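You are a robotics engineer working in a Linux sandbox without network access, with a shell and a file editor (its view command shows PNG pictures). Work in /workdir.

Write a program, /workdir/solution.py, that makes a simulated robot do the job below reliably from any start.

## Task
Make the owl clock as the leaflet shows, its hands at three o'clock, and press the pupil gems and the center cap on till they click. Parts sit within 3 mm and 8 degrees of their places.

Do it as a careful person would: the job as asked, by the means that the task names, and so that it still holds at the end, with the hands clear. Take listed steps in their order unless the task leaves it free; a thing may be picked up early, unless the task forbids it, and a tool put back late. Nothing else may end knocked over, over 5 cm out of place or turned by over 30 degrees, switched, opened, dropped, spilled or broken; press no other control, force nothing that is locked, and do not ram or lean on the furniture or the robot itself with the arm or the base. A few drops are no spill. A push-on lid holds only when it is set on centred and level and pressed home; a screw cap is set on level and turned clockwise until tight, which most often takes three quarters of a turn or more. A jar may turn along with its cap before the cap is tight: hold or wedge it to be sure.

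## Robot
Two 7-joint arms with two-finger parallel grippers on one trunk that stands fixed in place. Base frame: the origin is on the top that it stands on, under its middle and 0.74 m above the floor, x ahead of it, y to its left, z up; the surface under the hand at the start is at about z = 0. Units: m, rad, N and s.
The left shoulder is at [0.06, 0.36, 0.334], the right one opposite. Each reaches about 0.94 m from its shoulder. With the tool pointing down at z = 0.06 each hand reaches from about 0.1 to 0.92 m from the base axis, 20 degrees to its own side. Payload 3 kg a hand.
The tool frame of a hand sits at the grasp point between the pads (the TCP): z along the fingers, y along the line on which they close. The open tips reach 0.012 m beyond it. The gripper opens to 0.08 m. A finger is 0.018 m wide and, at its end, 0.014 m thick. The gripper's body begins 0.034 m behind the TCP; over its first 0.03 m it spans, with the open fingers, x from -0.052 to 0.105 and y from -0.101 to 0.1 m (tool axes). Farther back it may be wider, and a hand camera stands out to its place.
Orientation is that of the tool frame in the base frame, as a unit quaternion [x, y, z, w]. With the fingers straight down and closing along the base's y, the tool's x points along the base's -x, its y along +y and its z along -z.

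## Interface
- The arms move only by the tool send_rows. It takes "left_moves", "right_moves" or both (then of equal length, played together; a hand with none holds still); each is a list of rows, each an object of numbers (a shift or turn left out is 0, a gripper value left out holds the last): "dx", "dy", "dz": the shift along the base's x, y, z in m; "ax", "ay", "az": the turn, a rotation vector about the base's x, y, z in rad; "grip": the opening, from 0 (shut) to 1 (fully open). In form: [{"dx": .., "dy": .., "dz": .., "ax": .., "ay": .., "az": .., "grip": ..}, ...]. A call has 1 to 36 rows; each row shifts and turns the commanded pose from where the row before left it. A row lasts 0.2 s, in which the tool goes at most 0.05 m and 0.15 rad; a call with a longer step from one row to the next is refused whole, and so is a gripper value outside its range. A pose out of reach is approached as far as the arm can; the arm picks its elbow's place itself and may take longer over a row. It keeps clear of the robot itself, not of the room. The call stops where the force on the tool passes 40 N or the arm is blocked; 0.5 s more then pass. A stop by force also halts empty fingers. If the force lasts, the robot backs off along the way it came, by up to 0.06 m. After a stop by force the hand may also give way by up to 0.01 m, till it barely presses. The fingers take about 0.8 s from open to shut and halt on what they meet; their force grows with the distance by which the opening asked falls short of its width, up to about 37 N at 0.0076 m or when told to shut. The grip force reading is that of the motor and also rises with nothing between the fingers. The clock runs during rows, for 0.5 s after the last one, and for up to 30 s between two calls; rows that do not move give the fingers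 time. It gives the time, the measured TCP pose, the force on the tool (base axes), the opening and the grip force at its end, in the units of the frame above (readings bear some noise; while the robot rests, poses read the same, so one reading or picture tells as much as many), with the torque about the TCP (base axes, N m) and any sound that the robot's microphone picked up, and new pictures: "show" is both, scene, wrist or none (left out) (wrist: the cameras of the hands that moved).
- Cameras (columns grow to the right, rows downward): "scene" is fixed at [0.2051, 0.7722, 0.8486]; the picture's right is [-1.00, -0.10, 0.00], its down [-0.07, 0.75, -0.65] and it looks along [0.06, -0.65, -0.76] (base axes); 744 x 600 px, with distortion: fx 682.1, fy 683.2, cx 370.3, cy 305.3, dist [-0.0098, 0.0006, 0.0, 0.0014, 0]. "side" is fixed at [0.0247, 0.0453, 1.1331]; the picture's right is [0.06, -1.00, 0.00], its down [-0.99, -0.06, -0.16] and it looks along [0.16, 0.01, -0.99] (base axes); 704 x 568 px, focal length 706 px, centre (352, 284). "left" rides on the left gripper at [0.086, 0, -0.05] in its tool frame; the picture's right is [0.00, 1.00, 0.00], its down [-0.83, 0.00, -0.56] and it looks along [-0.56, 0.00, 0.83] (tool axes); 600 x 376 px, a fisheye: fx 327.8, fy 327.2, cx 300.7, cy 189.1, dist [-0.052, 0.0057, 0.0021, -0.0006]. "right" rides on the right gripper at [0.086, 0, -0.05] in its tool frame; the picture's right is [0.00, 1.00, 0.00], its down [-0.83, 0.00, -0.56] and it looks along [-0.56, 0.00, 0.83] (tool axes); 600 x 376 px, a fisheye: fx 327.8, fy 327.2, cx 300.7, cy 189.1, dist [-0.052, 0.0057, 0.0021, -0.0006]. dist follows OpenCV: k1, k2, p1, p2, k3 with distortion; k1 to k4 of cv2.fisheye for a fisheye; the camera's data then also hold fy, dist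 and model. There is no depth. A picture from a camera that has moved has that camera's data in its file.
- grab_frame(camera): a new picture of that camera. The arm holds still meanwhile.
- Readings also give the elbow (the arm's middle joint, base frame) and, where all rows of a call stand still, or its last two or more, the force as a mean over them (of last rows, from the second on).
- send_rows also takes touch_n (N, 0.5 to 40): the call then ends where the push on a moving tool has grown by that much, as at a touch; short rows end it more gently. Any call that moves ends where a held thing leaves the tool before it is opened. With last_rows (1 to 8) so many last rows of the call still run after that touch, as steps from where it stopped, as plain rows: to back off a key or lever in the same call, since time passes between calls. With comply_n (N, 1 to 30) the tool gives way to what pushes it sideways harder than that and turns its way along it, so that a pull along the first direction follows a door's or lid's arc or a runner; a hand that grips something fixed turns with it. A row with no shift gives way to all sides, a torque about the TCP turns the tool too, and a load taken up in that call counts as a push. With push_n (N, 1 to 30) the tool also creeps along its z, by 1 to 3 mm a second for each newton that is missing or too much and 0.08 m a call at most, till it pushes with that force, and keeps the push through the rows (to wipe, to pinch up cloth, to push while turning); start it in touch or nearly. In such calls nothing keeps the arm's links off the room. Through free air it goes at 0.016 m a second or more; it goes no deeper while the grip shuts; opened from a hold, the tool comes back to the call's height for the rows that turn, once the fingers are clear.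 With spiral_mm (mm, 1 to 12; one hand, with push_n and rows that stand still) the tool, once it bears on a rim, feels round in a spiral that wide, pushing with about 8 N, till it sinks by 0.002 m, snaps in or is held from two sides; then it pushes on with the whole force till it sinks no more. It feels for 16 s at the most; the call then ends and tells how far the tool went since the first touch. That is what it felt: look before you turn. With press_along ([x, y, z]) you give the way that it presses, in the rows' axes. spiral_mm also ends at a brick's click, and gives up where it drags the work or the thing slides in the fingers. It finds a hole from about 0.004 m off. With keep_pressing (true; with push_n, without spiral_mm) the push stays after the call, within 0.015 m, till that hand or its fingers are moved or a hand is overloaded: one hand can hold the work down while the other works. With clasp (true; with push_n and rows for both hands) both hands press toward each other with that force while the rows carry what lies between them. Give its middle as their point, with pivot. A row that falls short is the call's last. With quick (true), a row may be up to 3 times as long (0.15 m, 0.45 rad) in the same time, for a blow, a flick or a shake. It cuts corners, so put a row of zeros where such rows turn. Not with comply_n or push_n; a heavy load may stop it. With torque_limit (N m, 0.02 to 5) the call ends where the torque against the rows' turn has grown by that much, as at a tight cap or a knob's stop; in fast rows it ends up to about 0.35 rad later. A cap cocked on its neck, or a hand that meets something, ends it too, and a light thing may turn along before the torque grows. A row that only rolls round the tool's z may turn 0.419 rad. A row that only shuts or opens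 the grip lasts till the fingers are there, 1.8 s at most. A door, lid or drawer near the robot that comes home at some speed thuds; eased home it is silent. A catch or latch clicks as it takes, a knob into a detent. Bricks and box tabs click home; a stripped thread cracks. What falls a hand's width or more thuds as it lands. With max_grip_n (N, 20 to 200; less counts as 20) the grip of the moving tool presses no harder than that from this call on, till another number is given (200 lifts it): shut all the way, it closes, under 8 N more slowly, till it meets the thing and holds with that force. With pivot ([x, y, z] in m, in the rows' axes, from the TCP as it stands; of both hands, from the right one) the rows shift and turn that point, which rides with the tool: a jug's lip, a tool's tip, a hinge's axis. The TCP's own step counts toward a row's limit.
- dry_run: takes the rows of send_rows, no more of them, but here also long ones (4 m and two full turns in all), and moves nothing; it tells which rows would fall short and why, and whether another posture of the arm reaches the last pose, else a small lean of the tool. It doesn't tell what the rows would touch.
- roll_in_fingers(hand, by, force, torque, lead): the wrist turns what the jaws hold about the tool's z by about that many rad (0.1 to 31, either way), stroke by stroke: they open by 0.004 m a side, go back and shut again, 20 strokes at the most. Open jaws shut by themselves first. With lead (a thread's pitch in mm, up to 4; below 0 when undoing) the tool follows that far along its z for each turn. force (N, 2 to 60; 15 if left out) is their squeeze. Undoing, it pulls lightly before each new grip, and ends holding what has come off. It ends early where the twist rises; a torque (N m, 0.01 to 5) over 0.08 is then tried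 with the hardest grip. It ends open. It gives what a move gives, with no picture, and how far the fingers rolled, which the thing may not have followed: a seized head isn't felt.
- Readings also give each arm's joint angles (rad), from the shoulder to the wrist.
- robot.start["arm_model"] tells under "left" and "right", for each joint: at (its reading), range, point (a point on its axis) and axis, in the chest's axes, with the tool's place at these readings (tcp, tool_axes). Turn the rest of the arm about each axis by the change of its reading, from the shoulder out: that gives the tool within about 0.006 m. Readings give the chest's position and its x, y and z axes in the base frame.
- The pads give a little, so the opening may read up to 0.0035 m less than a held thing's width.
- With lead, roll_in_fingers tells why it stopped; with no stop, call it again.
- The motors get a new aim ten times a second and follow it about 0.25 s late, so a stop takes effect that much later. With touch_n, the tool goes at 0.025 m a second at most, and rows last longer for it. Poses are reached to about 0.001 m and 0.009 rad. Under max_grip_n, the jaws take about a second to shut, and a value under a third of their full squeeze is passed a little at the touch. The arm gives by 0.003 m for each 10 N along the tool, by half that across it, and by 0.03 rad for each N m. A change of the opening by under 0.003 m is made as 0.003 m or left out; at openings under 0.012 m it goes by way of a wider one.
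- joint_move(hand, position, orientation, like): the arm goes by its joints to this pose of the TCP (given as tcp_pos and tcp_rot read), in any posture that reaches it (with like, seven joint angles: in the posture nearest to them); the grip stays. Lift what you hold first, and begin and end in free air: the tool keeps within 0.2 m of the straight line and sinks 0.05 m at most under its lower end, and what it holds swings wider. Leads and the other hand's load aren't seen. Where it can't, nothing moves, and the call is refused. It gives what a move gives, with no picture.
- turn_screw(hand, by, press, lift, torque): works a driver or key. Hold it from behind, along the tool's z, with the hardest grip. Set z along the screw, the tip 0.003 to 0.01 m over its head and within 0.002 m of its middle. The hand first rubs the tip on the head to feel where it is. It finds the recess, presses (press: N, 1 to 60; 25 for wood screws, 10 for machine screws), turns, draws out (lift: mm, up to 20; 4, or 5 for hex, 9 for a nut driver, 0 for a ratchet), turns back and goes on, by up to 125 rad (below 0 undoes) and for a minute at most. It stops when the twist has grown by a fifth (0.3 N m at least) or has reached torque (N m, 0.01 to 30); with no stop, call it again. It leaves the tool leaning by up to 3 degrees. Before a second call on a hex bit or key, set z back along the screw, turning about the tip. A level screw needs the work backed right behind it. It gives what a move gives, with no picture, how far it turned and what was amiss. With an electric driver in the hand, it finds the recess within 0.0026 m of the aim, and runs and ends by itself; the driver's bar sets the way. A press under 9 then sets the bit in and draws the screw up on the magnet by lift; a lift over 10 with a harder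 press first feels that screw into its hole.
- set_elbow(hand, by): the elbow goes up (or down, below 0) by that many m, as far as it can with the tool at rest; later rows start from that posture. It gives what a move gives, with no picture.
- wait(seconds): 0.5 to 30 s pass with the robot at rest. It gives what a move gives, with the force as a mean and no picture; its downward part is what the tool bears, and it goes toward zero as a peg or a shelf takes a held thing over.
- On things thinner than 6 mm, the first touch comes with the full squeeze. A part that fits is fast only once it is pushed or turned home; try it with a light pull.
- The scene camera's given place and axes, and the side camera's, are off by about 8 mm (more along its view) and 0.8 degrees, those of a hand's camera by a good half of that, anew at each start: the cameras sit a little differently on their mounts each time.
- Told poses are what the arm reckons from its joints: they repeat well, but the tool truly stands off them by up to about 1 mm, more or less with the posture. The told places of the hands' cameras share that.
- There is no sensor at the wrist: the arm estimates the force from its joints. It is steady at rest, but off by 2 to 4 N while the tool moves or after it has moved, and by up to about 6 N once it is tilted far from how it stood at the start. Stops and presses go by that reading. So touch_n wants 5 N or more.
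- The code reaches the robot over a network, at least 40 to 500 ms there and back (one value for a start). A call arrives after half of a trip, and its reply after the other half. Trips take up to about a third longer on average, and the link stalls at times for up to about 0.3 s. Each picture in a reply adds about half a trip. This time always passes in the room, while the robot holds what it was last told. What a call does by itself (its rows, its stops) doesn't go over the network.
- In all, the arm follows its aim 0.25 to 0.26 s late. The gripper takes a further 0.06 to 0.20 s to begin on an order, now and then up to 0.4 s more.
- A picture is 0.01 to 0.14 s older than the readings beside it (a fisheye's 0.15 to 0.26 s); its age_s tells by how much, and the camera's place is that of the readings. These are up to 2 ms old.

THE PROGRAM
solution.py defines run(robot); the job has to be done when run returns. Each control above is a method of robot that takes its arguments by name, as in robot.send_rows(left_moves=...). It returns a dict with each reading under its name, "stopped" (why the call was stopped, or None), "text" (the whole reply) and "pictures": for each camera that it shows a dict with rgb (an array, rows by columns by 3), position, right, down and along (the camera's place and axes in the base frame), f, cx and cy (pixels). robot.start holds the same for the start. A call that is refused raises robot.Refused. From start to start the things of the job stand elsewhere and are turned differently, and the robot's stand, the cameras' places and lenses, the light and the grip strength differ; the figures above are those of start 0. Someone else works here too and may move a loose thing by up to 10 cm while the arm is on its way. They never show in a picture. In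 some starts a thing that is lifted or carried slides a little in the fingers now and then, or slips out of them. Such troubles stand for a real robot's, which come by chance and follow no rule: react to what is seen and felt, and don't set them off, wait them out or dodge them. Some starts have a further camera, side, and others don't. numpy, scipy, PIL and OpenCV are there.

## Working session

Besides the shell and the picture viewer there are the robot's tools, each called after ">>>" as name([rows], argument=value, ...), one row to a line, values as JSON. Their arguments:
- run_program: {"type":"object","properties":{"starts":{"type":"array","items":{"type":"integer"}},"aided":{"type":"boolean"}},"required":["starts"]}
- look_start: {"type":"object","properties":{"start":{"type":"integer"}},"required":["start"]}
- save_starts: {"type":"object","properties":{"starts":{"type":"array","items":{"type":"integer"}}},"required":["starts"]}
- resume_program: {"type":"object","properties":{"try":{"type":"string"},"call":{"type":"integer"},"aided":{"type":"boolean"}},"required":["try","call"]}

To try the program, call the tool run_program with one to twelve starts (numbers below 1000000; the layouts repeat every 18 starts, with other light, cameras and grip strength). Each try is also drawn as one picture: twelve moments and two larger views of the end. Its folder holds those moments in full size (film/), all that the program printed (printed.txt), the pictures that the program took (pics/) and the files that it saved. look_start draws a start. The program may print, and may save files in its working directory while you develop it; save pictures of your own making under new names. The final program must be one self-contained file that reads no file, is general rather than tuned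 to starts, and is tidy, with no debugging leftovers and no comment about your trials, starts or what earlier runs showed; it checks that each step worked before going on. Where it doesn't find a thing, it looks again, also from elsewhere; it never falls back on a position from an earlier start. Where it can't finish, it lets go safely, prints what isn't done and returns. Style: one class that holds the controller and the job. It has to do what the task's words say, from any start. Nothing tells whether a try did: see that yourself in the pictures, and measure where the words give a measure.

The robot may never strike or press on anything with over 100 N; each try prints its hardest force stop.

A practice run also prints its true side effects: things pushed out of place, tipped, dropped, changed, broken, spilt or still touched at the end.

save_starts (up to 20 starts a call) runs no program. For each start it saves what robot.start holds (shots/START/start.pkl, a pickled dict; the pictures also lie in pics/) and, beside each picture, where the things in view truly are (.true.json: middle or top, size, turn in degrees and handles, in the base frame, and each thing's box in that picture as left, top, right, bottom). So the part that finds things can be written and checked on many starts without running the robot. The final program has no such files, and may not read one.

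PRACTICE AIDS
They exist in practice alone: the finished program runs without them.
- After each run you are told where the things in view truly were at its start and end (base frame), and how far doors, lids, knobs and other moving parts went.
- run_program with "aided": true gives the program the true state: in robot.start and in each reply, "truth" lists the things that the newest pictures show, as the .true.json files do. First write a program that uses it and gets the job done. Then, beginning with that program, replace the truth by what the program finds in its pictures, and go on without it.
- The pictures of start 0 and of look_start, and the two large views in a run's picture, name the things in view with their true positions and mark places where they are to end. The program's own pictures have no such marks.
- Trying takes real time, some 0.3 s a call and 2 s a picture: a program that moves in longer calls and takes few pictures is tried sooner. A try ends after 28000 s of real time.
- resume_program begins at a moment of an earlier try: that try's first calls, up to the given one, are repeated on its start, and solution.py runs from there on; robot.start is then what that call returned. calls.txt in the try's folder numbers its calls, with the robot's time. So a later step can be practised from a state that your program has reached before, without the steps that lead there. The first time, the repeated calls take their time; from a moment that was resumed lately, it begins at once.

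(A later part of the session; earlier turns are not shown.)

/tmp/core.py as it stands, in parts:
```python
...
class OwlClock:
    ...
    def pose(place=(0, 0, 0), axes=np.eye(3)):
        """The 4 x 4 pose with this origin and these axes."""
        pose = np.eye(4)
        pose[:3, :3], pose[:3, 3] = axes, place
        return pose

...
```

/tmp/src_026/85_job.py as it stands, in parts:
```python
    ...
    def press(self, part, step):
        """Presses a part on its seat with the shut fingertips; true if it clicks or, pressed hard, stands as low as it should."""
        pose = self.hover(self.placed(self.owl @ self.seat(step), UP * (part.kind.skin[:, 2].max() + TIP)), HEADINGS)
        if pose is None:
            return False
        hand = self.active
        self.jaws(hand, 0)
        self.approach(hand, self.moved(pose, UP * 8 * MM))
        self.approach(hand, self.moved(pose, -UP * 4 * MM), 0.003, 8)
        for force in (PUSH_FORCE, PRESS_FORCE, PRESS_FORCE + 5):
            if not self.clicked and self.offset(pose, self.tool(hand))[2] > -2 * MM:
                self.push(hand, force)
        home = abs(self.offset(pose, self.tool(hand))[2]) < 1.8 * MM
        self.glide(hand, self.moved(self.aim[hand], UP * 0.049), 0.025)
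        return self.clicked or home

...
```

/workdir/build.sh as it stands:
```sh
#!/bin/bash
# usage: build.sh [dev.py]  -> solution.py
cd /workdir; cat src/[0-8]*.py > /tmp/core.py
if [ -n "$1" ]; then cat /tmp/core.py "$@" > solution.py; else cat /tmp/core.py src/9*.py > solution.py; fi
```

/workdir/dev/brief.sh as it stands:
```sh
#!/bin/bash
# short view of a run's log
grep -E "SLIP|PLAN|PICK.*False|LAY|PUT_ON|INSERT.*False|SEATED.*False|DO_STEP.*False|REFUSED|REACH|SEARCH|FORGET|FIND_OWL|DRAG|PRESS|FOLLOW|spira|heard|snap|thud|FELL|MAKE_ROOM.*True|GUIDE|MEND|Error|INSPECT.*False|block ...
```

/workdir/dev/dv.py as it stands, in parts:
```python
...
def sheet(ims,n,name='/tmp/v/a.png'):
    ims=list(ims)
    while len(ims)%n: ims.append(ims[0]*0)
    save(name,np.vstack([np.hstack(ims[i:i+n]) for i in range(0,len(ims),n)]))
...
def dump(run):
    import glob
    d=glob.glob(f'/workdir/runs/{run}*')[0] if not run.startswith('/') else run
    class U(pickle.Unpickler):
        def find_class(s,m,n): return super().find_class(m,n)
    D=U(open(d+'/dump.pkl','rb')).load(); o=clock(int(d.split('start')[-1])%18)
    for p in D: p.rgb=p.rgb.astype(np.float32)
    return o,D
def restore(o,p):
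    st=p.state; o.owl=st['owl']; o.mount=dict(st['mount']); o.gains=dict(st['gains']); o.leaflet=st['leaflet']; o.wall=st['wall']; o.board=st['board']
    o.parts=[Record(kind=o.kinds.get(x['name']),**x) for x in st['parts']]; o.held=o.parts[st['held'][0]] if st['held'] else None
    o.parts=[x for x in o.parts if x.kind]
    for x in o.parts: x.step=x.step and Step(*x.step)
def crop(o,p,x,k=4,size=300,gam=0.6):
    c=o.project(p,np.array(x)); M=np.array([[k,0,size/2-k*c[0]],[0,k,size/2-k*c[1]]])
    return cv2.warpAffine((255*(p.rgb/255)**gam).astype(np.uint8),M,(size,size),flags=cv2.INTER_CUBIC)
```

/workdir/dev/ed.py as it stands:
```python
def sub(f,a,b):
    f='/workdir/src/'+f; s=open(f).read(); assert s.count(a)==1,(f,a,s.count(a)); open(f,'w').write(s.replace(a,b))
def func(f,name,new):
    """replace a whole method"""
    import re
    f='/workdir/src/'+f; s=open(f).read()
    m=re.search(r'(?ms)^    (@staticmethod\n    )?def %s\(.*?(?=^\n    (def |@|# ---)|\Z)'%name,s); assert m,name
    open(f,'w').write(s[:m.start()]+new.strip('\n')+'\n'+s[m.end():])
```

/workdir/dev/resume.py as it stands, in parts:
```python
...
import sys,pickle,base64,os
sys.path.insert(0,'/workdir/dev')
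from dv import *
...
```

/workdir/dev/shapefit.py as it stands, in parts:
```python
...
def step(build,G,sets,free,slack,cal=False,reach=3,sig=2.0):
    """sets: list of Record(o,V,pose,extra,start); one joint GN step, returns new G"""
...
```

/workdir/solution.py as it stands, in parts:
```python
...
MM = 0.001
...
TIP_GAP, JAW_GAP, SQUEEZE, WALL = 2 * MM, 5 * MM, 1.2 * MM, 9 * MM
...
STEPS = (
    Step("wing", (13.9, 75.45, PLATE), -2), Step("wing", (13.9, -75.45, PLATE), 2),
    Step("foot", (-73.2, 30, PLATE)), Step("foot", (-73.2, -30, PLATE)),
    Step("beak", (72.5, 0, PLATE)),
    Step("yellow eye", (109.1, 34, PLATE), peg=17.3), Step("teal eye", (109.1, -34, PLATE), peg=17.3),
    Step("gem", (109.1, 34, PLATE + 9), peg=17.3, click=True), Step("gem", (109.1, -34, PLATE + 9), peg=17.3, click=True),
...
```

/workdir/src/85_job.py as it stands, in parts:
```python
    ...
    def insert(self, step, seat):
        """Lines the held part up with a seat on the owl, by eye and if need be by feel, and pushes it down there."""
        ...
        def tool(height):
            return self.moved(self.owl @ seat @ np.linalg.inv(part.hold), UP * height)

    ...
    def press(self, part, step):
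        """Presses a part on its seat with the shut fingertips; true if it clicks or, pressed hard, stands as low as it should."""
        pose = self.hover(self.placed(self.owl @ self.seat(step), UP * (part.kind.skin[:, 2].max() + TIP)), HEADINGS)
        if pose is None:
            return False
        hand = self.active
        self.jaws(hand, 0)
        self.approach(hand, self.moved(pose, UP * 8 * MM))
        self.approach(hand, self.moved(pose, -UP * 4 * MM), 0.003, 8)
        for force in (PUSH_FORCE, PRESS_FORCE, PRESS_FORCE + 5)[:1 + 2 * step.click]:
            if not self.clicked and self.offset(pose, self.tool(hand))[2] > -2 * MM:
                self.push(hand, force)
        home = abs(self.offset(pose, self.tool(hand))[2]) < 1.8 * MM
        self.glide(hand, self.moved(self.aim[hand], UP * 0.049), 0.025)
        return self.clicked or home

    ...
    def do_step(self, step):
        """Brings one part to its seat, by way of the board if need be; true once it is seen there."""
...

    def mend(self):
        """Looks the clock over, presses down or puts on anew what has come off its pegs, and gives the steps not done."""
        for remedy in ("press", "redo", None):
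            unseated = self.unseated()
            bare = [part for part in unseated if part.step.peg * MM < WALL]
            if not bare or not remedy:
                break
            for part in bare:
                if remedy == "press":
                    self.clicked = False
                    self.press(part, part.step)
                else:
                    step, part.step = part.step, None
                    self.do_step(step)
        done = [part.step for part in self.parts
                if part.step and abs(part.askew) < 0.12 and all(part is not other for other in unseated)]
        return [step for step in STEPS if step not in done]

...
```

```bash
cd /workdir && grep -v "fit seated owl\|SEATED" runs/033_start116/log.txt | tail -n +11 | cut -c1-150
```

```text
 737 #21   send r True grip z114.7 [ 0.1  0.1 -0.3] [-0.1  0.1  0.1] F[1.1 1.8 0.3] w0.0
 740 #22   send r True touch=12 z62.8 [ 0.  -0.1  0.2] [-0.1  0.1  0.1] F[-0.7  0.7  0.4] w0.0
 740 #23   REPLY send_rows stopped in row 3 (right hand): the force on the tool changed by as much as was asked; the  
 741 #23   send r False touch=8 z62.3 [ 0.   0.8 11.7] [-0.1  0.1  0.1] F[-1.2  0.2  2.3] w0.0
 745 #24   send r False push_=12 z61.0 [0. 0. 0.] [0. 0. 0.] F[-3.8  1.8 11.6] w0.0
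 746 #25   FELL right [0.995, 0.271, 0.152, 2.41, -0.093, 0.461, 0.827] [-1.232, -0.599, 0.03, 2.597, 0.021, 1.143, -1.59] room 106 time_s: 745.7 / le
 746 #25   send r False  z104.1 [-0.5 -2.9 -5.9] [ 0.  -0.1 -0. ] F[-0.2  1.3 -1.3] w0.0
 746 #25  PRESS wing[260.4  96.3  33.3] h-4 l0 -> False
 758 #35    fit seated pink [6, 7, 8] s0.90 n310 [-0.  -0.3  0.4] [ 0.2 -0.1  0.1]
 758 #35    fit seated pink [6, 7, 8] s0.91 n211 [0.1 0.4 0.5] [ 0.2  0.4 -0.3]
 758 #35    fit seated teal [6, 7, 8] s0.92 n302 [-0.  -0.5  0.5] [ 0.1 -0.   0. ]
 758 #35    fit seated purple [6, 7, 8] s0.77 n298 [-0.2 -1.5  4.9] [ 7.1 -4.7 -3.3]
 758 #35    fit seated purple [6, 7, 8] s0.91 n414 [-0.   0.4  0. ] [-1.1 -0.2  0.1]
 758 #35    fit seated orange [6, 7, 8] s0.90 n286 [-0.2  0.2  0.6] [0.4 0.6 0.1]
 758 #35    fit seated yellow [6, 7, 8] s0.94 n196 [ 0.  -0.3  0.3] [0.1 0.  0. ]
 767 #38    fit seated purple [7, 8, 9] s0.66 n259 [-0.4 -1.7  4.3] [ 3.3 -3.5 -3. ]
 772 #41    fit seated purple [8, 9, 10] s0.80 n363 [-0.2 -1.4  5. ] [ 9.4 -4.6 -3.2]
 779 #44    fit seated purple [9, 10, 11] s0.51 n229 [ 0.  -1.1  4.2] [ 6.7 -3.4 -3.2]
 782 #47    RECOGNISE -> fit s0.46 True
 787 #50    RECOGNISE -> fit s0.83 False
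 787 #50    fit keep_track owl [13] s0.99 n397 [-0.2  0.2 -0.2] [-0.1 -0.   0. ]
 787 #50   INSPECT wing[260.2  95.1  38.7] h-8 l16 TILTED -> True
 787 #50   PLAN wing[260.2  95.1  38.7] h-8 l16 TILTED -> way(right False tot1.7 g1.7 w33 at[267.  91.  53.] z[0.02, 0.18, -0.98] yaw-6)
 793 #52    send r True grip z115.3 [0.2 0.2 0.3] [-0.1  0.1 -0. ] F[1.3 0.6 0.1] w43.0
 795 #55    fit pick purple [14] s0.86 n141 [-0.2 -0.   0. ] [-0.4  0.3  0.1]
 797 #56    send r True touch=12 z78.3 [ 0.  -0.   0.2] [-0.1 -0.2  0. ] F[0.4 0.5 1. ] w43.0
 798 #58    fit pick purple [14, 15] s0.92 n310 [-0.   0.2 -0. ] [-0.5  0.2  0.1]
 800 #59    send r True touch=12 z53.2 [ 0.1  0.1 -0. ] [-0.2 -0.1  0. ] F[-0.5 -0.1 -1. ] w43.0
 801 #61    fit pick purple [14, 15, 16] s0.94 n483 [-0.   0.2 -0. ] [-0.8  0.2  0. ]
 801 #61    fit pick purple [16] s0.95 n169 [-0.1  0.3  0. ] [-0.5 -0.1 -0.1]
 803 #62    send r True grip z53.1 [-0.   0.1 -0.1] [-0.1 -0.1  0. ] F[-0.6  0.2 -1. ] w32.5
 804 #64    fit pick purple [17] s0.93 n143 [-0.1 -0.  -0.3] [-5.2 -0.4  1.1]
 804 #64    fit pick purple [17] s0.90 n138 [-0.  0.  0.] [-0.1  0.   0. ]
 806 #66    REPLY send_rows stopped in row 2 (right hand): the held thing left the tool; the commanded pose is now the 
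 807 #66    send r False  z115.0 [-0.6  0.2  0. ] [-0.  -0.2  0. ] F[-0.2  0.2  1.4] w8.5
 807 #66   PICK wing[260.4  95.3  38.8] h-8 l17 TILTED -> False
 809 #68    send r True grip z114.9 [ 0.   0.1 -0.1] [0. 0. 0.] F[-0.2  0.3  1.5] w43.4
 810 #69   LAY wing -> None
 812 #72    RECOGNISE -> fit s0.60 True
 816 #75    RECOGNISE -> fit s0.87 False
 816 #75    fit keep_track owl [19] s0.98 n358 [ 0.3  0.1 -0. ] [-0.1  0.  -0. ]
 816 #75   INSPECT wing[289.4  88.2  39.8] h-20 l19 TILTED -> True
 816 #75   PLAN wing[289.4  88.2  39.8] h-20 l19 TILTED -> way(right False tot2.9 g2.8 w29 at[273.  90.  54.] z[0.08, 0.2, -0.98] yaw159)
 822 #77    send r True grip z115.2 [-0.2  0.4  0.2] [ 0.1  0.1 -0.1] F[-0.2  1.1 -1.1] w39.4
 823 #80    fit pick purple [20] s0.95 n156 [-0.2 -0.  -0.1] [ 1.5 -0.2  0.1]
 826 #81    send r True touch=12 z79.8 [ 0.2 -0.2  0.6] [-0.   0.3 -0. ] F[1.7 2.2 1.1] w39.4
 827 #83    fit pick purple [20, 21] s0.92 n313 [-0.1 -0.1 -0.2] [ 1.9 -0.2  0.1]
 828 #84    send r True touch=12 z54.5 [-0.2  0.4  0.2] [-0.   0.2  0.1] F[-0.2  1.1  0.2] w39.4
 830 #86    fit pick purple [20, 21, 22] s0.91 n476 [ 0.  -0.  -0.2] [ 1.8 -0.3  0.1]
 830 #86    fit pick purple [22] s0.91 n166 [ 0.1  0.1 -0.1] [-0.2 -0.1 -0. ]
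 831 #87    send r True grip z54.3 [-0.   0.4 -0. ] [-0.   0.2  0.1] F[-1.4  1.9  0.1] w29.9
 832 #89    fit pick purple [23] s0.88 n145 [ 0.4  0.6 -0.7] [ 5.2 -0.   0.5]
 832 #89    fit pick purple [23] s0.88 n146 [ 0. -0. -0.] [0.1 0.  0. ]
 834 #91   PICK wing[289.1  88.3  40. ] h-20 l21 TILTED -> True
 838 #94     fit follow_hold purple [24] s0.84 n137 [-0.2  0.  -0.4] [ 0.   0.4 -0. ]
 841 #96    send r True touch=12 z36.4 [-0.1 -0.1 -0.1] [0.  0.2 0. ] F[-1.1  2.1  0.5] w29.9
 842 #97    send r True touch=6 z24.9 [0.1 0.2 0.4] [ 0.   0.1 -0.1] F[0.6 0.8 1.6] w29.8
 844 #99    send r True grip z24.9 [0.  0.2 0. ] [ 0.   0.2 -0.1] F[0.5 0.6 0.4] w40.8
 845 #100   LAY wing -> None
 849 #104    RECOGNISE -> fit s0.94 True
 854 #107    RECOGNISE -> fit s0.95 True
 854 #107    fit keep_track owl [26] s0.54 n146 [ 1.9 -0.3  0.3] [ 0.   0.1 -2.4]
 854 #107    fit spot_owl owl [26] s0.29 n119 [0.  0.8 0.2] [0.  0.1 0.4]
 854 #107   INSPECT wing[ 393.8 -152.3    8.4] h0 l0 -> True
 854 #107   PLAN wing[ 393.8 -152.3    8.4] h0 l0 -> way(right True tot1.0 g0.5 w33 at[ 402. -152.   23.] z[0.0, 0.0, -1.0] yaw-180)
 860 #109    send r True grip z114.9 [ 0.2  0.3 -0.1] [-0.   0.2  0. ] F[-1.   0.5  0.3] w43.8
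 862 #112    fit pick purple [27] s0.93 n149 [-0.6 -0.2  0.4] [-0.  -0.  -0.1]
 864 #113    send r True touch=12 z48.4 [0.2 0.  0.4] [ 0.2  0.2 -0. ] F[-0.2  1.7  1. ] w43.8
 865 #115    fit pick purple [27, 28] s0.94 n306 [ 0.1 -0.1  0.2] [-0.1 -0.   0. ]
 867 #116    send r True touch=12 z23.4 [0.2 0.2 0.2] [0.2 0.2 0. ] F[-1.4  1.   1.3] w43.8
 868 #118    fit pick purple [27, 28, 29] s0.89 n428 [-0.1  0.   0.2] [-0.1 -0.1 -0. ]
 868 #118    fit pick purple [29] s0.81 n126 [-0.1  0.1  0. ] [-0.3 -0.1 -0. ]
 869 #119    send r True grip z23.4 [0.1 0.1 0.2] [0.2 0.2 0. ] F[-1.   1.   1.6] w32.2
 870 #121    fit pick purple [30] s0.86 n109 [-0.1 -0.1  0. ] [-0.2  0.2 -0.3]
 870 #121    fit pick purple [30] s0.88 n112 [ 0.3  0.  -0.5] [-0.4  0.1  0. ]
 873 #123   PICK wing[ 393.2 -152.     8.1] h0 l0 -> True
 877 #127      fit follow_hold purple [31] s0.92 n115 [-0.3 -0.1  0. ] [-0.1 -0.3 -0.1]
 877 #127     fit insert owl [31] s0.95 n359 [0.3 0.  0.1] [-0.1  0.  -0.3]
 879 #130      fit follow_hold purple [32] s0.95 n121 [-0.5 -0.1 -0.1] [ 0.2 -0.4 -0.1]
 879 #130     fit insert owl [31, 32] s0.95 n643 [-0.1 -0.1  0.2] [-0.2  0.   0. ]
 880 #131     send r True touch=12 z64.7 [0.3 0.1 0.2] [0.1 0.2 0.1] F[1.  1.3 0.7] w32.2
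 881 #132     send r True touch=12 z59.0 [-0.3  0.3 -0.5] [0.1 0.2 0.1] F[2.2 1.  0.6] w32.2
 882 #133     send r True touch=10 z52.7 [0.1 0.1 0.4] [0.1 0.2 0.1] F[-0.2  0.5 -0.5] w32.2
 884 #134     send r True touch=10 z48.2 [-0.1  0.2  0.9] [0.1 0.1 0.3] F[-0.1 -0.4  2.5] w32.2
 884 #134    INSERT wing -> True
 885 #136    send r True grip z48.2 [-0.1  0.1  0. ] [0.1 0.2 0.1] F[ 0.3 -0.2  0.1] w43.2
 886 #137   PUT_ON wing -> True
 888 #139    fit seated purple [33] s0.88 n142 [-0.1  0.2 -0.6] [-0.2  0.1  0.1]
 888 #139  DO_STEP wing -> True
 901 #149    fit seated pink [34, 35, 36] s0.94 n325 [-0.1 -0.2  0.1] [ 0.5 -0.6  0. ]
 901 #149    fit seated pink [34, 35, 36] s0.92 n318 [-0.1  0.3  0.2] [-0.4  0.6 -0.1]
 901 #149    fit seated teal [34, 35, 36] s0.90 n281 [-0.  -0.5  0.3] [ 0.1 -0.  -0. ]
 901 #149    fit seated purple [34, 35, 36] s0.84 n363 [ 0.3  0.2 -0.3] [-0.9  0.1  0.2]
 901 #149    fit seated purple [34, 35, 36] s0.90 n410 [-0.1  0.5 -0.1] [-1.  -0.3  0.1]
 901 #149    fit seated orange [34, 35, 36] s0.88 n279 [-0.2  0.1  0.4] [-0.2  0.5  0.3]
 901 #149    fit seated yellow [34, 35, 36] s0.96 n275 [ 0.3 -0.2  0.1] [ 0.1 -0.  -0. ]
 901 #149 MEND -> ..
 901 #149 [Step(name='gem', place=(109.1, 34, 8.6), turn=0, peg=17.3, click=True), Step(name='gem', place=(109.1, -34, 8.6), turn=0, peg=17.3, click=T
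```

```bash
cd /workdir && cat > /tmp/e.py <<'E'
import sys; sys.path.insert(0,'/workdir/dev')
from ed import *
sub('85_job.py','PRESS_FORCE + 5)[:1 + 2 * step.click]:','PRESS_FORCE + 5):')
func('85_job.py','mend','''
    def mend(self):
        """Looks the clock over, puts on anew what has come off the short pegs, and gives the steps that are not done."""
        unseated = self.unseated()
        for _ in range(2):
            bare = [part for part in unseated if part.step.peg * MM < WALL]
            for part in bare:
                step, part.step = part.step, None
                self.do_step(step)
            unseated = self.unseated() if bare else unseated
        done = [part.step for part in self.parts
                if part.step and abs(part.askew) < 0.12 and all(part is not other for other in unseated)]
        return [step for step in STEPS if step not in done]
''')
E
python3 /tmp/e.py; ./build.sh dev/log.py; python3 -c "import ast;ast.parse(open('solution.py').read())"
```

```text
(no output)
```

>>> run_program(starts=[131,132,134,118,119,120,123,125,126])

```text
start 131: the program ran to its end; ended at 878 s after 628 calls; force stops 0; side effects: none; picture: runs/034_start131/film.png
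truly, at the start (base frame, m): owl clock body middle [0.325, 0.08, 0.036], turned -90.0 degrees; owl wing middle [0.439, 0.335, 0.014], turned 89.0 degrees; yellow eye disc middle [0.429, -0.072, 0.014], turned 125.0 degrees; owl foot middle [0.035, 0.223, 0.005], turned -54.0 degrees; owl wing middle [0.377, -0.233, 0.014], turned -157.0 degrees; teal eye disc middle [0.424, 0.256, 0.014], turned -7.0 degrees; owl foot middle [0.138, 0.24, 0.005], turned -41.0 degrees; owl beak middle [0.362, -0.114, 0.014], turned 178.0 degrees; hour hand middle [0.178, -0.049, 0.014], turned 102.0 degrees; minute hand middle [0.153, -0.135, 0.01], turned 50.0 degrees; pupil gem middle [0.31, 0.225, 0.016], turned -90.0 degrees; pupil gem middle [0.272, 0.269, 0.016], turned 77.0 degrees; center cap middle [0.32, -0.125, 0.016], turned -90.0 degrees; owl clock leaflet middle [0.596, 0.064, 0.133], turned -90.0 degrees
truly, at the end (base frame, m): owl clock body middle [0.323, 0.082, 0.036], turned -90.0 degrees; owl wing middle [0.298, 0.158, 0.039], turned -92.0 degrees; yellow eye disc middle [0.397, 0.116, 0.039], turned 155.0 degrees; owl foot middle [0.211, 0.053, 0.039], turned -90.0 degrees; owl wing middle [0.297, 0.007, 0.039], turned -88.0 degrees; teal eye disc middle [0.397, 0.048, 0.039], turned -79.0 degrees; owl foot middle [0.211, 0.113, 0.039], turned -89.0 degrees; owl beak middle [0.359, 0.083, 0.039], turned -90.0 degrees; hour hand middle [0.288, 0.072, 0.04], turned 180.0 degrees; minute hand middle [0.305, 0.082, 0.049], turned -90.0 degrees; pupil gem middle [0.397, 0.116, 0.05], turned -178.0 degrees; pupil gem middle [0.397, 0.048, 0.05], turned 146.0 degrees; center cap middle [0.288, 0.082, 0.061], turned -45.0 degrees
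The owl clock is made.

start 132: the program ran to its end; ended at 893 s after 699 calls; force stops 0; side effects: none; picture: runs/034_start132/film.png
truly, at the start (base frame, m): owl clock body middle [0.325, -0.02, 0.036], turned -90.0 degrees; owl wing middle [0.337, 0.29, 0.014], turned 0.0 degrees; yellow eye disc middle [0.435, -0.222, 0.014], turned -13.0 degrees; owl foot middle [0.247, 0.315, 0.012], turned -162.0 degrees; owl wing middle [0.416, -0.35, 0.014], turned -26.0 degrees; teal eye disc middle [0.405, 0.186, 0.014], turned 83.0 degrees; owl foot middle [0.174, 0.247, 0.014], turned 30.0 degrees; owl beak middle [0.319, -0.171, 0.014], turned -70.0 degrees; hour hand middle [0.127, -0.138, 0.005], turned -124.0 degrees; minute hand middle [0.08, -0.247, 0.005], turned 117.0 degrees; pupil gem middle [0.305, 0.099, 0.016], turned -19.0 degrees; pupil gem middle [0.274, 0.159, 0.016], turned 126.0 degrees; center cap middle [0.336, -0.233, 0.016], turned -49.0 degrees; owl clock leaflet middle [0.595, -0.02, 0.133], turned -90.0 degrees; beige project board middle [0.325, -0.02, 0.005], turned -90.0 degrees
truly, at the end (base frame, m): owl clock body middle [0.325, -0.02, 0.036], turned -90.0 degrees; owl wing middle [0.3, 0.055, 0.039], turned -92.0 degrees; yellow eye disc middle [0.399, 0.014, 0.039], turned 9.0 degrees; owl foot middle [0.214, -0.051, 0.039], turned -89.0 degrees; owl wing middle [0.301, -0.096, 0.039], turned -88.0 degrees; teal eye disc middle [0.4, -0.053, 0.039], turned -5.0 degrees; owl foot middle [0.213, 0.01, 0.039], turned -90.0 degrees; owl beak middle [0.361, -0.02, 0.039], turned -90.0 degrees; hour hand middle [0.29, -0.031, 0.04], turned 179.0 degrees; minute hand middle [0.308, -0.02, 0.049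], turned -89.0 degrees; pupil gem middle [0.399, 0.014, 0.05], turned 69.0 degrees; pupil gem middle [0.4, -0.054, 0.05], turned 68.0 degrees; center cap middle [0.29, -0.02, 0.061], turned 20.0 degrees
The owl clock is made.

start 134: the program ran to its end; ended at 1302 s after 826 calls; force stops 0; side effects: none; picture: runs/034_start134/film.png
truly, at the start (base frame, m): owl clock body middle [0.325, -0.02, 0.036], turned -90.0 degrees; owl wing middle [0.297, 0.316, 0.013], turned -12.0 degrees; yellow eye disc middle [0.4, -0.195, 0.014], turned -90.0 degrees; owl foot middle [0.129, 0.107, 0.005], turned -78.0 degrees; owl wing middle [0.347, -0.338, 0.014], turned 125.0 degrees; teal eye disc middle [0.414, 0.199, 0.014], turned -63.0 degrees; owl foot middle [0.208, 0.27, 0.014], turned 65.0 degrees; owl beak middle [0.465, -0.172, 0.014], turned 128.0 degrees; hour hand middle [0.152, -0.177, 0.01], turned 71.0 degrees; minute hand middle [0.163, -0.245, 0.013], turned -153.0 degrees; pupil gem middle [0.294, 0.116, 0.016], turned -169.0 degrees; pupil gem middle [0.278, 0.154, 0.016], turned -126.0 degrees; center cap middle [0.32, -0.225, 0.016], turned -90.0 degrees; owl clock leaflet middle [0.599, -0.025, 0.133], turned -90.0 degrees; beige project board middle [0.325, -0.02, 0.005], turned -90.0 degrees
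truly, at the end (base frame, m): owl clock body middle [0.324, -0.019, 0.036], turned -90.0 degrees; owl wing middle [0.299, 0.057, 0.039], turned -92.0 degrees; yellow eye disc middle [0.398, 0.015, 0.039], turned -45.0 degrees; owl foot middle [0.212, 0.012, 0.039], turned 90.0 degrees; owl wing middle [0.298, -0.094, 0.039], turned -88.0 degrees; teal eye disc middle [0.397, -0.053, 0.039], turned -151.0 degrees; owl foot middle [0.212, -0.047, 0.039], turned -90.0 degrees; owl beak middle [0.36, -0.019, 0.039], turned -90.0 degrees; hour hand middle [0.289, -0.029, 0.04], turned 179.0 degrees; minute hand middle [0.306, -0.019, 0.049], turned -93.0 degrees; pupil gem middle [0.398, 0.015, 0.05], turned 116.0 degrees; pupil gem middle [0.398, -0.053, 0.05], turned 158.0 degrees; center cap middle [0.289, -0.018, 0.061], turned -22.0 degrees
The owl clock is made.

start 118: the program ran to its end; ended at 863 s after 566 calls; force stops 1, the hardest at 40 N; side effects: none; picture: runs/034_start118/film.png
truly, at the start (base frame, m): owl clock body middle [0.325, -0.02, 0.036], turned -90.0 degrees; owl wing middle [0.387, 0.273, 0.014], turned -132.0 degrees; yellow eye disc middle [0.441, -0.219, 0.014], turned -166.0 degrees; owl foot middle [0.115, 0.147, 0.005], turned -76.0 degrees; owl wing middle [0.38, -0.31, 0.014], turned 116.0 degrees; teal eye disc middle [0.422, 0.136, 0.014], turned -128.0 degrees; owl foot middle [0.23, 0.254, 0.014], turned 167.0 degrees; owl beak middle [0.319, -0.17, 0.014], turned -70.0 degrees; hour hand middle [0.061, -0.168, 0.005], turned 103.0 degrees; minute hand middle [0.272, -0.229, 0.014], turned -150.0 degrees; pupil gem middle [0.31, 0.125, 0.016], turned -90.0 degrees; pupil gem middle [0.281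, 0.165, 0.016], turned 28.0 degrees; center cap middle [0.34, -0.219, 0.016], turned -94.0 degrees; owl clock leaflet middle [0.595, -0.02, 0.133], turned -90.0 degrees; beige project board middle [0.325, -0.02, 0.005], turned -90.0 degrees
truly, at the end (base frame, m): owl clock body middle [0.326, -0.022, 0.036], turned -90.0 degrees; owl wing middle [0.301, 0.054, 0.039], turned -92.0 degrees; yellow eye disc middle [0.401, 0.012, 0.039], turned -148.0 degrees; owl foot middle [0.215, 0.009, 0.039], turned -90.0 degrees; owl wing middle [0.302, -0.097, 0.039], turned -88.0 degrees; teal eye disc middle [0.401, -0.056, 0.039], turned -158.0 degrees; owl foot middle [0.214, -0.051, 0.039], turned -90.0 degrees; owl beak middle [0.362, -0.022, 0.039], turned -90.0 degrees; hour hand middle [0.291, -0.032, 0.04], turned 179.0 degrees; minute hand middle [0.309, -0.022, 0.049], turned -90.0 degrees; pupil gem middle [0.4, 0.013, 0.05], turned -148.0 degrees; pupil gem middle [0.4, -0.055, 0.05], turned -52.0 degrees; center cap middle [0.291, -0.021, 0.061], turned -31.0 degrees
The owl clock is made.

start 119: the program ran to its end; ended at 816 s after 655 calls; force stops 0; side effects: none; picture: runs/034_start119/film.png
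truly, at the start (base frame, m): owl clock body middle [0.325, -0.02, 0.036], turned -90.0 degrees; owl wing middle [0.294, 0.278, 0.014], turned 23.0 degrees; yellow eye disc middle [0.4, -0.195, 0.014], turned -90.0 degrees; owl foot middle [0.074, 0.162, 0.005], turned -37.0 degrees; owl wing middle [0.36, -0.325, 0.014], turned 68.0 degrees; teal eye disc middle [0.403, 0.125, 0.014], turned -87.0 degrees; owl foot middle [0.257, 0.186, 0.014], turned -146.0 degrees; owl beak middle [0.46, -0.188, 0.014], turned -92.0 degrees; hour hand middle [0.219, -0.15, 0.014], turned -177.0 degrees; minute hand middle [0.189, -0.25, 0.014], turned -43.0 degrees; pupil gem middle [0.31, 0.125, 0.016], turned -90.0 degrees; pupil gem middle [0.31, 0.18, 0.016], turned -90.0 degrees; center cap middle [0.328, -0.192, 0.016], turned -141.0 degrees; owl clock leaflet middle [0.595, -0.02, 0.133], turned -90.0 degrees
truly, at the end (base frame, m): owl clock body middle [0.323, -0.022, 0.036], turned -90.0 degrees; owl wing middle [0.299, 0.053, 0.039], turned -92.0 degrees; yellow eye disc middle [0.398, 0.011, 0.039], turned -27.0 degrees; owl foot middle [0.212, -0.052, 0.039], turned -90.0 degrees; owl wing middle [0.299, -0.097, 0.039], turned -88.0 degrees; teal eye disc middle [0.397, -0.056, 0.039], turned -150.0 degrees; owl foot middle [0.212, 0.008, 0.039], turned -90.0 degrees; owl beak middle [0.36, -0.022, 0.039], turned -90.0 degrees; hour hand middle [0.288, -0.032, 0.04], turned 179.0 degrees; minute hand middle [0.306, -0.022, 0.049], turned -90.0 degrees; pupil gem middle [0.398, 0.012, 0.05], turned -160.0 degrees; pupil gem middle [0.397, -0.056, 0.05], turned -157.0 degrees; center cap middle [0.288, -0.022, 0.061], turned -67.0 degrees
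The owl clock is made.

start 120: the program ran to its end; ended at 1554 s after 1318 calls; force stops 0; side effects: none; picture: runs/034_start120/film.png
truly, at the start (base frame, m): owl clock body middle [0.325, 0.18, 0.036], turned -90.0 degrees; owl wing middle [0.343, 0.457, 0.014], turned 89.0 degrees; yellow eye disc middle [0.442, 0.022, 0.014], turned -32.0 degrees; owl foot middle [0.112, 0.073, 0.005], turned 98.0 degrees; owl wing middle [0.401, -0.138, 0.014], turned 139.0 degrees; teal eye disc middle [0.437, 0.353, 0.014], turned -149.0 degrees; owl foot middle [0.166, 0.177, 0.014], turned -125.0 degrees; owl beak middle [0.319, 0.029, 0.014], turned -70.0 degrees; hour hand middle [0.204, 0.025, 0.014], turned -120.0 degrees; minute hand middle [0.162, -0.063, 0.014], turned 19.0 degrees; pupil gem middle [0.273, 0.363, 0.016], turned -56.0 degrees; pupil gem middle [0.31, 0.38, 0.016], turned -90.0 degrees; center cap middle [0.32, -0.025, 0.016], turned -90.0 degrees; owl clock leaflet middle [0.595, 0.18, 0.133], turned -90.0 degrees; beige project board middle [0.325, 0.18, 0.005], turned -90.0 degrees
truly, at the end (base frame, m): owl clock body middle [0.325, 0.182, 0.036], turned -90.0 degrees; owl wing middle [0.299, 0.257, 0.039], turned -92.0 degrees; yellow eye disc middle [0.399, 0.217, 0.039], turned -61.0 degrees; owl foot middle [0.214, 0.151, 0.039], turned -89.0 degrees; owl wing middle [0.3, 0.106, 0.039], turned -88.0 degrees; teal eye disc middle [0.399, 0.148, 0.039], turned -178.0 degrees; owl foot middle [0.214, 0.211, 0.039], turned -89.0 degrees; owl beak middle [0.361, 0.183, 0.039], turned -90.0 degrees; hour hand middle [0.29, 0.172, 0.04], turned -179.0 degrees; minute hand middle [0.307, 0.182, 0.049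], turned -90.0 degrees; pupil gem middle [0.399, 0.148, 0.05], turned 92.0 degrees; pupil gem middle [0.399, 0.216, 0.05], turned 122.0 degrees; center cap middle [0.29, 0.182, 0.061], turned -158.0 degrees
The owl clock is made.

start 123: the program ran to its end; ended at 690 s after 381 calls; force stops 0; side effects: none; picture: runs/034_start123/film.png
truly, at the start (base frame, m): owl clock body middle [0.325, 0.08, 0.036], turned -90.0 degrees; owl wing middle [0.42, 0.359, 0.014], turned -17.0 degrees; yellow eye disc middle [0.442, -0.082, 0.014], turned -137.0 degrees; owl foot middle [0.253, 0.346, 0.014], turned -94.0 degrees; owl wing middle [0.402, -0.236, 0.014], turned 37.0 degrees; teal eye disc middle [0.373, 0.219, 0.014], turned -72.0 degrees; owl foot middle [0.047, 0.22, 0.005], turned 69.0 degrees; owl beak middle [0.357, -0.064, 0.014], turned -115.0 degrees; hour hand middle [0.236, -0.07, 0.014], turned -90.0 degrees; minute hand middle [0.166, -0.1, 0.014], turned 134.0 degrees; pupil gem middle [0.284, 0.23, 0.016], turned 180.0 degrees; pupil gem middle [0.31, 0.28, 0.016], turned -90.0 degrees; center cap middle [0.32, -0.125, 0.016], turned -90.0 degrees; owl clock leaflet middle [0.603, 0.07, 0.133], turned -90.0 degrees
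truly, at the end (base frame, m): owl clock body middle [0.324, 0.08, 0.036], turned -90.0 degrees; owl wing middle [0.299, 0.156, 0.039], turned -92.0 degrees; yellow eye disc middle [0.442, -0.082, 0.014], turned -137.0 degrees; owl foot middle [0.328, -0.191, 0.014], turned -92.0 degrees; owl wing middle [0.3, 0.005, 0.039], turned -88.0 degrees; teal eye disc middle [0.373, 0.219, 0.014], turned -72.0 degrees; owl foot middle [0.025, 0.258, 0.005], turned 178.0 degrees; owl beak middle [0.357, -0.064, 0.014], turned -115.0 degrees; hour hand middle [0.236, -0.07, 0.014], turned -90.0 degrees; minute hand middle [0.166, -0.1, 0.014], turned 134.0 degrees; pupil gem middle [0.284, 0.23, 0.016], turned 180.0 degrees; pupil gem middle [0.31, 0.28, 0.016], turned -90.0 degrees; center cap middle [0.32, -0.125, 0.016], turned -90.0 degrees
Not done: foot, foot, beak, yellow eye, teal eye, gem, gem, hour hand, minute hand, cap

start 125: the program ran to its end; ended at 887 s after 653 calls; force stops 0; side effects: none; picture: runs/034_start125/film.png
truly, at the start (base frame, m): owl clock body middle [0.325, 0.08, 0.036], turned -90.0 degrees; owl wing middle [0.359, 0.411, 0.013], turned 13.0 degrees; yellow eye disc middle [0.431, -0.114, 0.014], turned -14.0 degrees; owl foot middle [0.082, 0.186, 0.005], turned 98.0 degrees; owl wing middle [0.384, -0.218, 0.014], turned -62.0 degrees; teal eye disc middle [0.4, 0.255, 0.014], turned -90.0 degrees; owl foot middle [0.251, 0.33, 0.014], turned -52.0 degrees; owl beak middle [0.319, -0.071, 0.014], turned -70.0 degrees; hour hand middle [0.229, -0.076, 0.014], turned -21.0 degrees; minute hand middle [0.279, -0.269, 0.006], turned 170.0 degrees; pupil gem middle [0.31, 0.225, 0.016], turned -90.0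 degrees; pupil gem middle [0.31, 0.28, 0.016], turned -90.0 degrees; center cap middle [0.32, -0.125, 0.016], turned -90.0 degrees; owl clock leaflet middle [0.595, 0.08, 0.133], turned -90.0 degrees
truly, at the end (base frame, m): owl clock body middle [0.325, 0.076, 0.036], turned -91.0 degrees; owl wing middle [0.303, 0.153, 0.039], turned -93.0 degrees; yellow eye disc middle [0.4, 0.109, 0.039], turned -34.0 degrees; owl foot middle [0.215, 0.109, 0.039], turned -91.0 degrees; owl wing middle [0.299, 0.002, 0.039], turned -89.0 degrees; teal eye disc middle [0.399, 0.041, 0.039], turned 160.0 degrees; owl foot middle [0.214, 0.049, 0.039], turned -91.0 degrees; owl beak middle [0.362, 0.076, 0.039], turned -91.0 degrees; hour hand middle [0.291, 0.067, 0.04], turned 179.0 degrees; minute hand middle [0.308, 0.077, 0.049], turned -91.0 degrees; pupil gem middle [0.4, 0.109, 0.05], turned -153.0 degrees; pupil gem middle [0.399, 0.041, 0.05], turned -12.0 degrees; center cap middle [0.291, 0.077, 0.061], turned -32.0 degrees
The owl clock is made.

start 126: the program ran to its end; ended at 870 s after 586 calls; force stops 0; side effects: none; picture: runs/034_start126/film.png
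truly, at the start (base frame, m): owl clock body middle [0.325, 0.08, 0.036], turned -90.0 degrees; owl wing middle [0.368, 0.422, 0.01], turned 105.0 degrees; yellow eye disc middle [0.408, -0.059, 0.014], turned -165.0 degrees; owl foot middle [0.124, -0.021, 0.005], turned 88.0 degrees; owl wing middle [0.456, -0.223, 0.014], turned -15.0 degrees; teal eye disc middle [0.428, 0.293, 0.014], turned -19.0 degrees; owl foot middle [0.132, 0.124, 0.005], turned 154.0 degrees; owl beak middle [0.319, -0.071, 0.014], turned -70.0 degrees; hour hand middle [0.199, -0.051, 0.014], turned -7.0 degrees; minute hand middle [0.223, -0.159, 0.014], turned 8.0 degrees; pupil gem middle [0.31, 0.225, 0.016], turned -90.0 degrees; pupil gem middle [0.289, 0.262, 0.016], turned -166.0 degrees; center cap middle [0.372, -0.124, 0.016], turned 48.0 degrees; owl clock leaflet middle [0.595, 0.08, 0.133], turned -90.0 degrees; beige project board middle [0.325, 0.08, 0.005], turned -90.0 degrees
truly, at the end (base frame, m): owl clock body middle [0.322, 0.079, 0.036], turned -90.0 degrees; owl wing middle [0.297, 0.155, 0.039], turned -92.0 degrees; yellow eye disc middle [0.397, 0.113, 0.039], turned 165.0 degrees; owl foot middle [0.211, 0.049, 0.039], turned -90.0 degrees; owl wing middle [0.298, 0.004, 0.039], turned -88.0 degrees; teal eye disc middle [0.396, 0.046, 0.039], turned -104.0 degrees; owl foot middle [0.211, 0.11, 0.039], turned -90.0 degrees; owl beak middle [0.359, 0.079, 0.039], turned -90.0 degrees; hour hand middle [0.287, 0.069, 0.04], turned 178.0 degrees; minute hand middle [0.305, 0.078, 0.049], turned -92.0 degrees; pupil gem middle [0.397, 0.114, 0.05], turned -163.0 degrees; pupil gem middle [0.397, 0.046, 0.05], turned -21.0 degrees; center cap middle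 [0.288, 0.08, 0.061], turned 89.0 degrees
The owl clock is made.
```

```bash
cd /workdir; dev/brief.sh runs/034_start123 175 | sed 's/time_s.*//' | grep -v "snap\|PUT_ON" | sed -n 5,70p
```

```text
 183 #133 PLAN foot[ 43.7 223. -0.1] h159 l0 -> way(left False tot4.8 g3.3 w39 at[ 49. 218. 17.] z[-0.42, 0.66, -0.62] yaw-58)
 213 #153 PICK foot[ 43.6 221.7 0. ] h159 l0 -> False
 226 #162 PLAN foot[ 23.8 256.7 0.7] h-92 l9 TILTED -> way(left False tot10.7 g4.5 w38 at[ 25. 252. 17.] z[-0.16, 0.77, -0.62] yaw-77)
 241 #170 FELL left [1.433, 0.089, 0.154, 2.957, 0.204, 0.984, 0.047] [-0.14, -0.602, -0.01, 2.604, -0.003, 1.136, -1.567] room 30 
 241 #170 PICK foot[ 24.2 255.8 0.4] h-92 l7 TILTED -> False
 255 #179 PLAN foot[256.8 346.4 8.6] h-4 l0 -> way(left False tot2.6 g2.2 w36 at[257. 346. 26.] z[-0.72, 0.05, -0.7] yaw-4)
 295 #207 LAY foot -> None
 296 #208 REACH way(left tot2.2 g0.0 w0 at[-17. 217. 150.] z[0.46, 0.46, -0.76] yaw-135) -> False
 322 #221 PLAN foot[ 23.9 256.1 -0.2] h-92 l0 -> None
 345 #232 PLAN foot[ 24.4 255.9 0.1] h-92 l0 -> None
 371 #242 PLAN foot[ 24.2 255.8 -0. ] h-92 l0 -> None
 396 #252 PLAN foot[ 24.1 255.9 -0.1] h-92 l0 -> None
 422 #265 PLAN foot[ 24.3 256. -0.1] h-91 l0 -> None
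 444 #274 PLAN foot[ 24.2 255.9 -0.1] h-92 l0 -> None
 469 #286 PLAN foot[ 24.2 255.9 -0.1] h-92 l0 -> None
 488 #294 PLAN foot[ 23.9 255.9 -0.2] h-92 l0 -> None
 512 #304 PLAN foot[ 24.3 255.8 -0.1] h-92 l0 -> None
 531 #312 PLAN foot[ 23.8 256.1 -0.2] h-91 l0 -> None
 551 #320 PLAN foot[ 24. 256. -0.] h-92 l0 -> None
 570 #329 PLAN foot[ 24.2 255.8 -0.1] h-92 l0 -> None
 593 #338 PLAN foot[ 24. 255.9 -0.1] h-92 l0 -> None
 610 #346 PLAN foot[ 24.3 256.2 -0.1] h-91 l0 -> None
 631 #354 PLAN foot[ 23.9 256. -0.3] h-92 l0 -> None
 651 #362 PLAN foot[ 23.9 256.2 -0.2] h-92 l0 -> None
 667 #370 PLAN foot[ 24.2 256.2 -0.3] h-91 l0 -> None
 667 #370 DO_STEP foot -> False
 687 #380 MEND -> ..
```

```bash
cd /workdir && dev/brief.sh runs/034_start134 150 | sed 's/time_s.*//' | grep -v "snap\|FELL" | sed -n 1,48p
```

```text
 7 #4 FIND_OWL .. -> pic0
 101 #53 PLAN wing[296.1 320.3 6.9] h78 l9 TILTED -> way(left False tot2.8 g2.4 w33 at[298. 333. 23.] z[-0.14, -0.77, -0.62] yaw75)
 142 #77 FOLLOW_HOLD pic19 -> True
 149 #81 FOLLOW_HOLD pic20 -> True
 163 #90 LAY wing -> None
 176 #97 PLAN wing[312.6 235.6 8.8] h-22 l0 -> way(right True tot0.6 g0.5 w33 at[320. 233. 24.] z[0.0, 0.0, -1.0] yaw-22)
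 198 #109 PICK wing[310.9 236.7 8.4] h-21 l0 -> False
 212 #116 PLAN wing[250.1 216.1 8.4] h-22 l0 -> way(right True tot0.6 g0.5 w33 at[258. 213. 24.] z[0.0, 0.0, -1.0] yaw-22)
 256 #146 PUT_ON wing -> True
 271 #155 PLAN wing[ 343.5 -339.4 8.2] h-145 l0 -> way(left True tot2.2 g2.0 w33 at[ 334. -346. 26.] z[-0.24, -0.17, -0.96] yaw35)
 331 #190 PUT_ON wing -> True
 349 #200 PLAN foot[132.3 107.6 0.5] h12 l0 -> way(right True tot1.2 g0.0 w36 at[129. 107. 15.] z[0.0, 0.0, -1.0] yaw-168)
 382 #221 REPLY joint_move stopped (right hand): the held thing left the tool; the commanded pose is now the measured thud
 384 #221 REACH way(right tot0.3 g0.2 w0 at[212. 10. 48.] z[-0.0, -0.0, -1.0] yaw-179) -> False
 384 #221 PUT_ON foot -> False
 388 #224 LAY foot -> None
 397 #230 PLAN foot[266.6 110.6 8.8] h105 l0 -> way(right True tot0.6 g0.5 w23 at[268. 107. 24.] z[0.0, 0.0, -1.0] yaw-165)
 445 #260 PUT_ON foot -> True
 460 #269 PLAN foot[203.5 272.6 8.9] h155 l0 -> way(right False tot2.4 g2.0 w36 at[207. 271. 26.] z[-0.31, 0.14, -0.94] yaw155)
 506 #295 LAY foot -> None
 517 #302 PLAN foot[328.5 200.6 8.8] h-2 l0 -> way(right True tot0.6 g0.5 w23 at[325. 201. 24.] z[0.0, 0.0, -1.0] yaw88)
 558 #332 PUT_ON foot -> True
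 571 #341 PLAN beak[ 463.8 -171.5 8.6] h-142 l0 -> way(right False tot1.6 g1.5 w24 at[ 462. -175. 24.] z[0.0, 0.0, -1.0] yaw7)
 607 #366 LAY beak -> None
 617 #373 PLAN beak[328.7 196.4 8.5] h-14 l0 -> way(right True tot0.6 g0.5 w24 at[334. 195. 24.] z[0.0, 0.0, -1.0] yaw-14)
 657 #403 PUT_ON beak -> True
 669 #412 PLAN yellow eye[ 399.3 -194.2 8.7] h110 l0 -> way(right True tot0.6 g0.5 w52 at[ 399. -194. 24.] z[0.0, 0.0, -1.0] yaw-48)
 714 #442 PUT_ON yellow eye -> True
 727 #451 PLAN teal eye[412.6 200.2 8.7] h156 l0 -> way(right True tot0.6 g0.5 w52 at[413. 200. 24.] z[0.0, 0.0, -1.0] yaw44)
 768 #481 PUT_ON teal eye -> True
 780 #490 PLAN gem[293. 117. 8.4] h159 l0 -> way(right True tot0.5 g0.5 w18 at[293. 117. 24.] z[0.0, 0.0, -1.0] yaw69)
 824 #521 PUT_ON gem -> True
 836 #530 PLAN gem[276.8 154.9 8.6] h-166 l0 -> way(right True tot0.6 g0.5 w18 at[277. 155. 24.] z[0.0, 0.0, -1.0] yaw82)
 880 #561 PUT_ON gem -> True
 898 #573 PLAN hour hand[ 161.7 -179.4 8. ] h160 l17 TILTED -> way(left False tot0.7 g0.2 w17 at[ 158. -178. 22.] z[0.16, -0.15, -0.98] yaw-133)
 954 #603 LAY hour hand -> None
 964 #610 PLAN hour hand[329.2 140.5 9. ] h-67 l0 -> way(right True tot0.6 g0.5 w17 at[329. 140. 24.] z[0.0, 0.0, -1.0] yaw45)
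1015 #644 PUT_ON hour hand -> True
1042 #663 SEARCH minute hand -> None
1051 #669 PLAN minute hand[ 160.2 -227.9 4.6] h-74 l39 TILTED -> way(right False tot2.9 g1.4 w17 at[ 162. -227. 20.] z[-0.78, 0.01, -0.62] yaw-4)
1066 #678 PICK minute hand[ 160.4 -228.1 4.1] h-74 l40 TILTED -> False
1075 #685 PLAN minute hand[ 160.3 -228. 4.6] h-74 l39 TILTED -> way(left False tot3.1 g1.6 w17 at[ 162. -228. 20.] z[-0.78, 0.03, -0.62] yaw-2)
1128 #716 LAY minute hand -> None
1140 #724 PLAN minute hand[330.1 153.3 8.8] h-23 l0 -> way(right True tot0.6 g0.5 w17 at[330. 153. 24.] z[0.0, 0.0, -1.0] yaw45)
1192 #759 PUT_ON minute hand -> True
1199 #765 SEATED minute hand[288.1 -17.9 43.6] h-0 l0 -> False
1214 #774 PLAN cap[ 319.4 -223.8 8.9] h-118 l0 -> way(left True tot0.6 g0.5 w16 at[ 319. -224. 24.] z[0.0, 0.0, -1.0] yaw-73)
1270 #809 PUT_ON cap -> True
```

```bash
cd /workdir && cat > /tmp/t.py <<'E'
import sys; sys.path.insert(0,'/workdir/dev')
from dv import *
o,D=dump('034_start134')
ims=[]
for p in D:
    restore(o,p)
    f=[x for x in o.parts if x.name=='foot' and abs(x.pose[0,3]-.2666)<.01 and abs(x.pose[1,3]-.11)<.02]
    if f and p.by in('look','pick') and len(ims)<4: ims.append(crop(o,p,f[0].pose[:3,3],k=3,size=330,gam=.9))
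restore(o,D[-1])
for p in D[-3:]: ims.append(crop(o,p,[.212,-.018,.04],k=2,size=330,gam=.9))
p=[p for p in D if p.by=='pick' and p.tool[0,3]<.15][0]; ims.append(crop(o,p,[.132,.107,.005],k=3,size=330,gam=.9))
sheet(ims,4)
E
rm -f /tmp/v/a.png; python3 /tmp/t.py; sed -n '/ 183 #133  PLAN/,/PICK foot/p' runs/034_start123/log.txt | cut -c1-150; grep -A14 "PLAN foot" runs/025_start105/log.txt | grep "PLAN\|grip\|PICK" | cut -c1-150 | head
```

```text
 183 #133  PLAN foot[ 43.7 223.   -0.1] h159 l0 -> way(left False tot4.8 g3.3 w39 at[ 49. 218.  17.] z[-0.42, 0.66, -0.62] yaw-58)
 200 #138   send l True grip z114.7 [ 0.3  0.1 -0.3] [0.1 0.1 0.2] F[-1.3  1.2 -0.2] w49.0
 202 #141   fit pick pink [33] s0.97 n151 [-0.4 -0.9 -1. ] [-0.1  0.   0.1]
 204 #142   send l True touch=12 z42.5 [-0.2  0.   0.3] [0.1 0.1 0.2] F[-1.9  0.2  0.8] w49.0
 205 #144   fit pick pink [33, 34] s0.97 n342 [ 0.2  0.2 -0.2] [-0. -0.  0.]
 207 #145   send l True touch=12 z17.1 [ 0.4 -0.5 -0. ] [0.1 0.2 0.1] F[-1.3  0.3  1.4] w49.0
 208 #147   fit pick pink [33, 34, 35] s0.98 n537 [ 0.1 -0.  -0.1] [-0.1 -0.   0. ]
 208 #147   fit pick pink [35] s1.00 n197 [ 0. -0.  0.] [-0.1  0.  -0.2]
 209 #148   send l True grip z17.2 [ 0.4 -0.5  0.1] [0.1 0.1 0.2] F[-1.4  0.4  1.3] w30.1
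 212 #152   send l True grip z17.1 [ 0.3 -0.5 -0. ] [0.1 0.1 0.2] F[-1.4  0.4  1.3] w48.3
 213 #153  PICK foot[ 43.6 221.7   0. ] h159 l0 -> False
 262 #6  PLAN foot[ 44.  222.5   0.4] h159 l0 -> way(right False tot4.9 g2.2 w29 at[ 47. 221.  16.] z[0.0, 0.15, -0.99] yaw90)
 279 #11   send r True grip z114.6 [ 0.  -0.  -0.4] [-0.1 -0.1  0.2] F[-2.1 -0.8 -0.6] w38.4
 281 #12  PICK foot[ 44.  222.5   0.4] h159 l0 -> False
 298 #21  PLAN foot[ 44.9 221.8   0.5] h159 l0 -> way(left False tot5.1 g3.8 w39 at[ 50. 217.  19.] z[-0.42, 0.66, -0.62] yaw-58)
 318 #27   send l True grip z114.8 [-0.2 -0.2 -0.2] [ 0.1 -0.1  0.2] F[ 3.5 -0.7  1.1] w48.3
 332 #37   send l True grip z19.0 [ 0.1 -0.3  0.1] [ 0.1 -0.1  0.2] F[1.  0.8 2.2] w37.2
 338 #41  PICK foot[ 44.2 222.4   0.5] h159 l0 -> True
 375 #63  PLAN foot[257.  347.1   9. ] h-4 l0 -> way(right True tot3.6 g2.0 w36 at[255. 347.  26.] z[-0.34, 0.02, -0.94] yaw176)
 400 #70   send r True grip z114.9 [ 0.   0.2 -0.1] [-0.2  0.  -0.1] F[-2.2 -0.7  0.8] w46.4
 414 #80   send r True grip z25.4 [ 0.1 -0.4 -0.1] [-0.2  0.1 -0.1] F[-2.6 -0.9  0.4] w34.6
```

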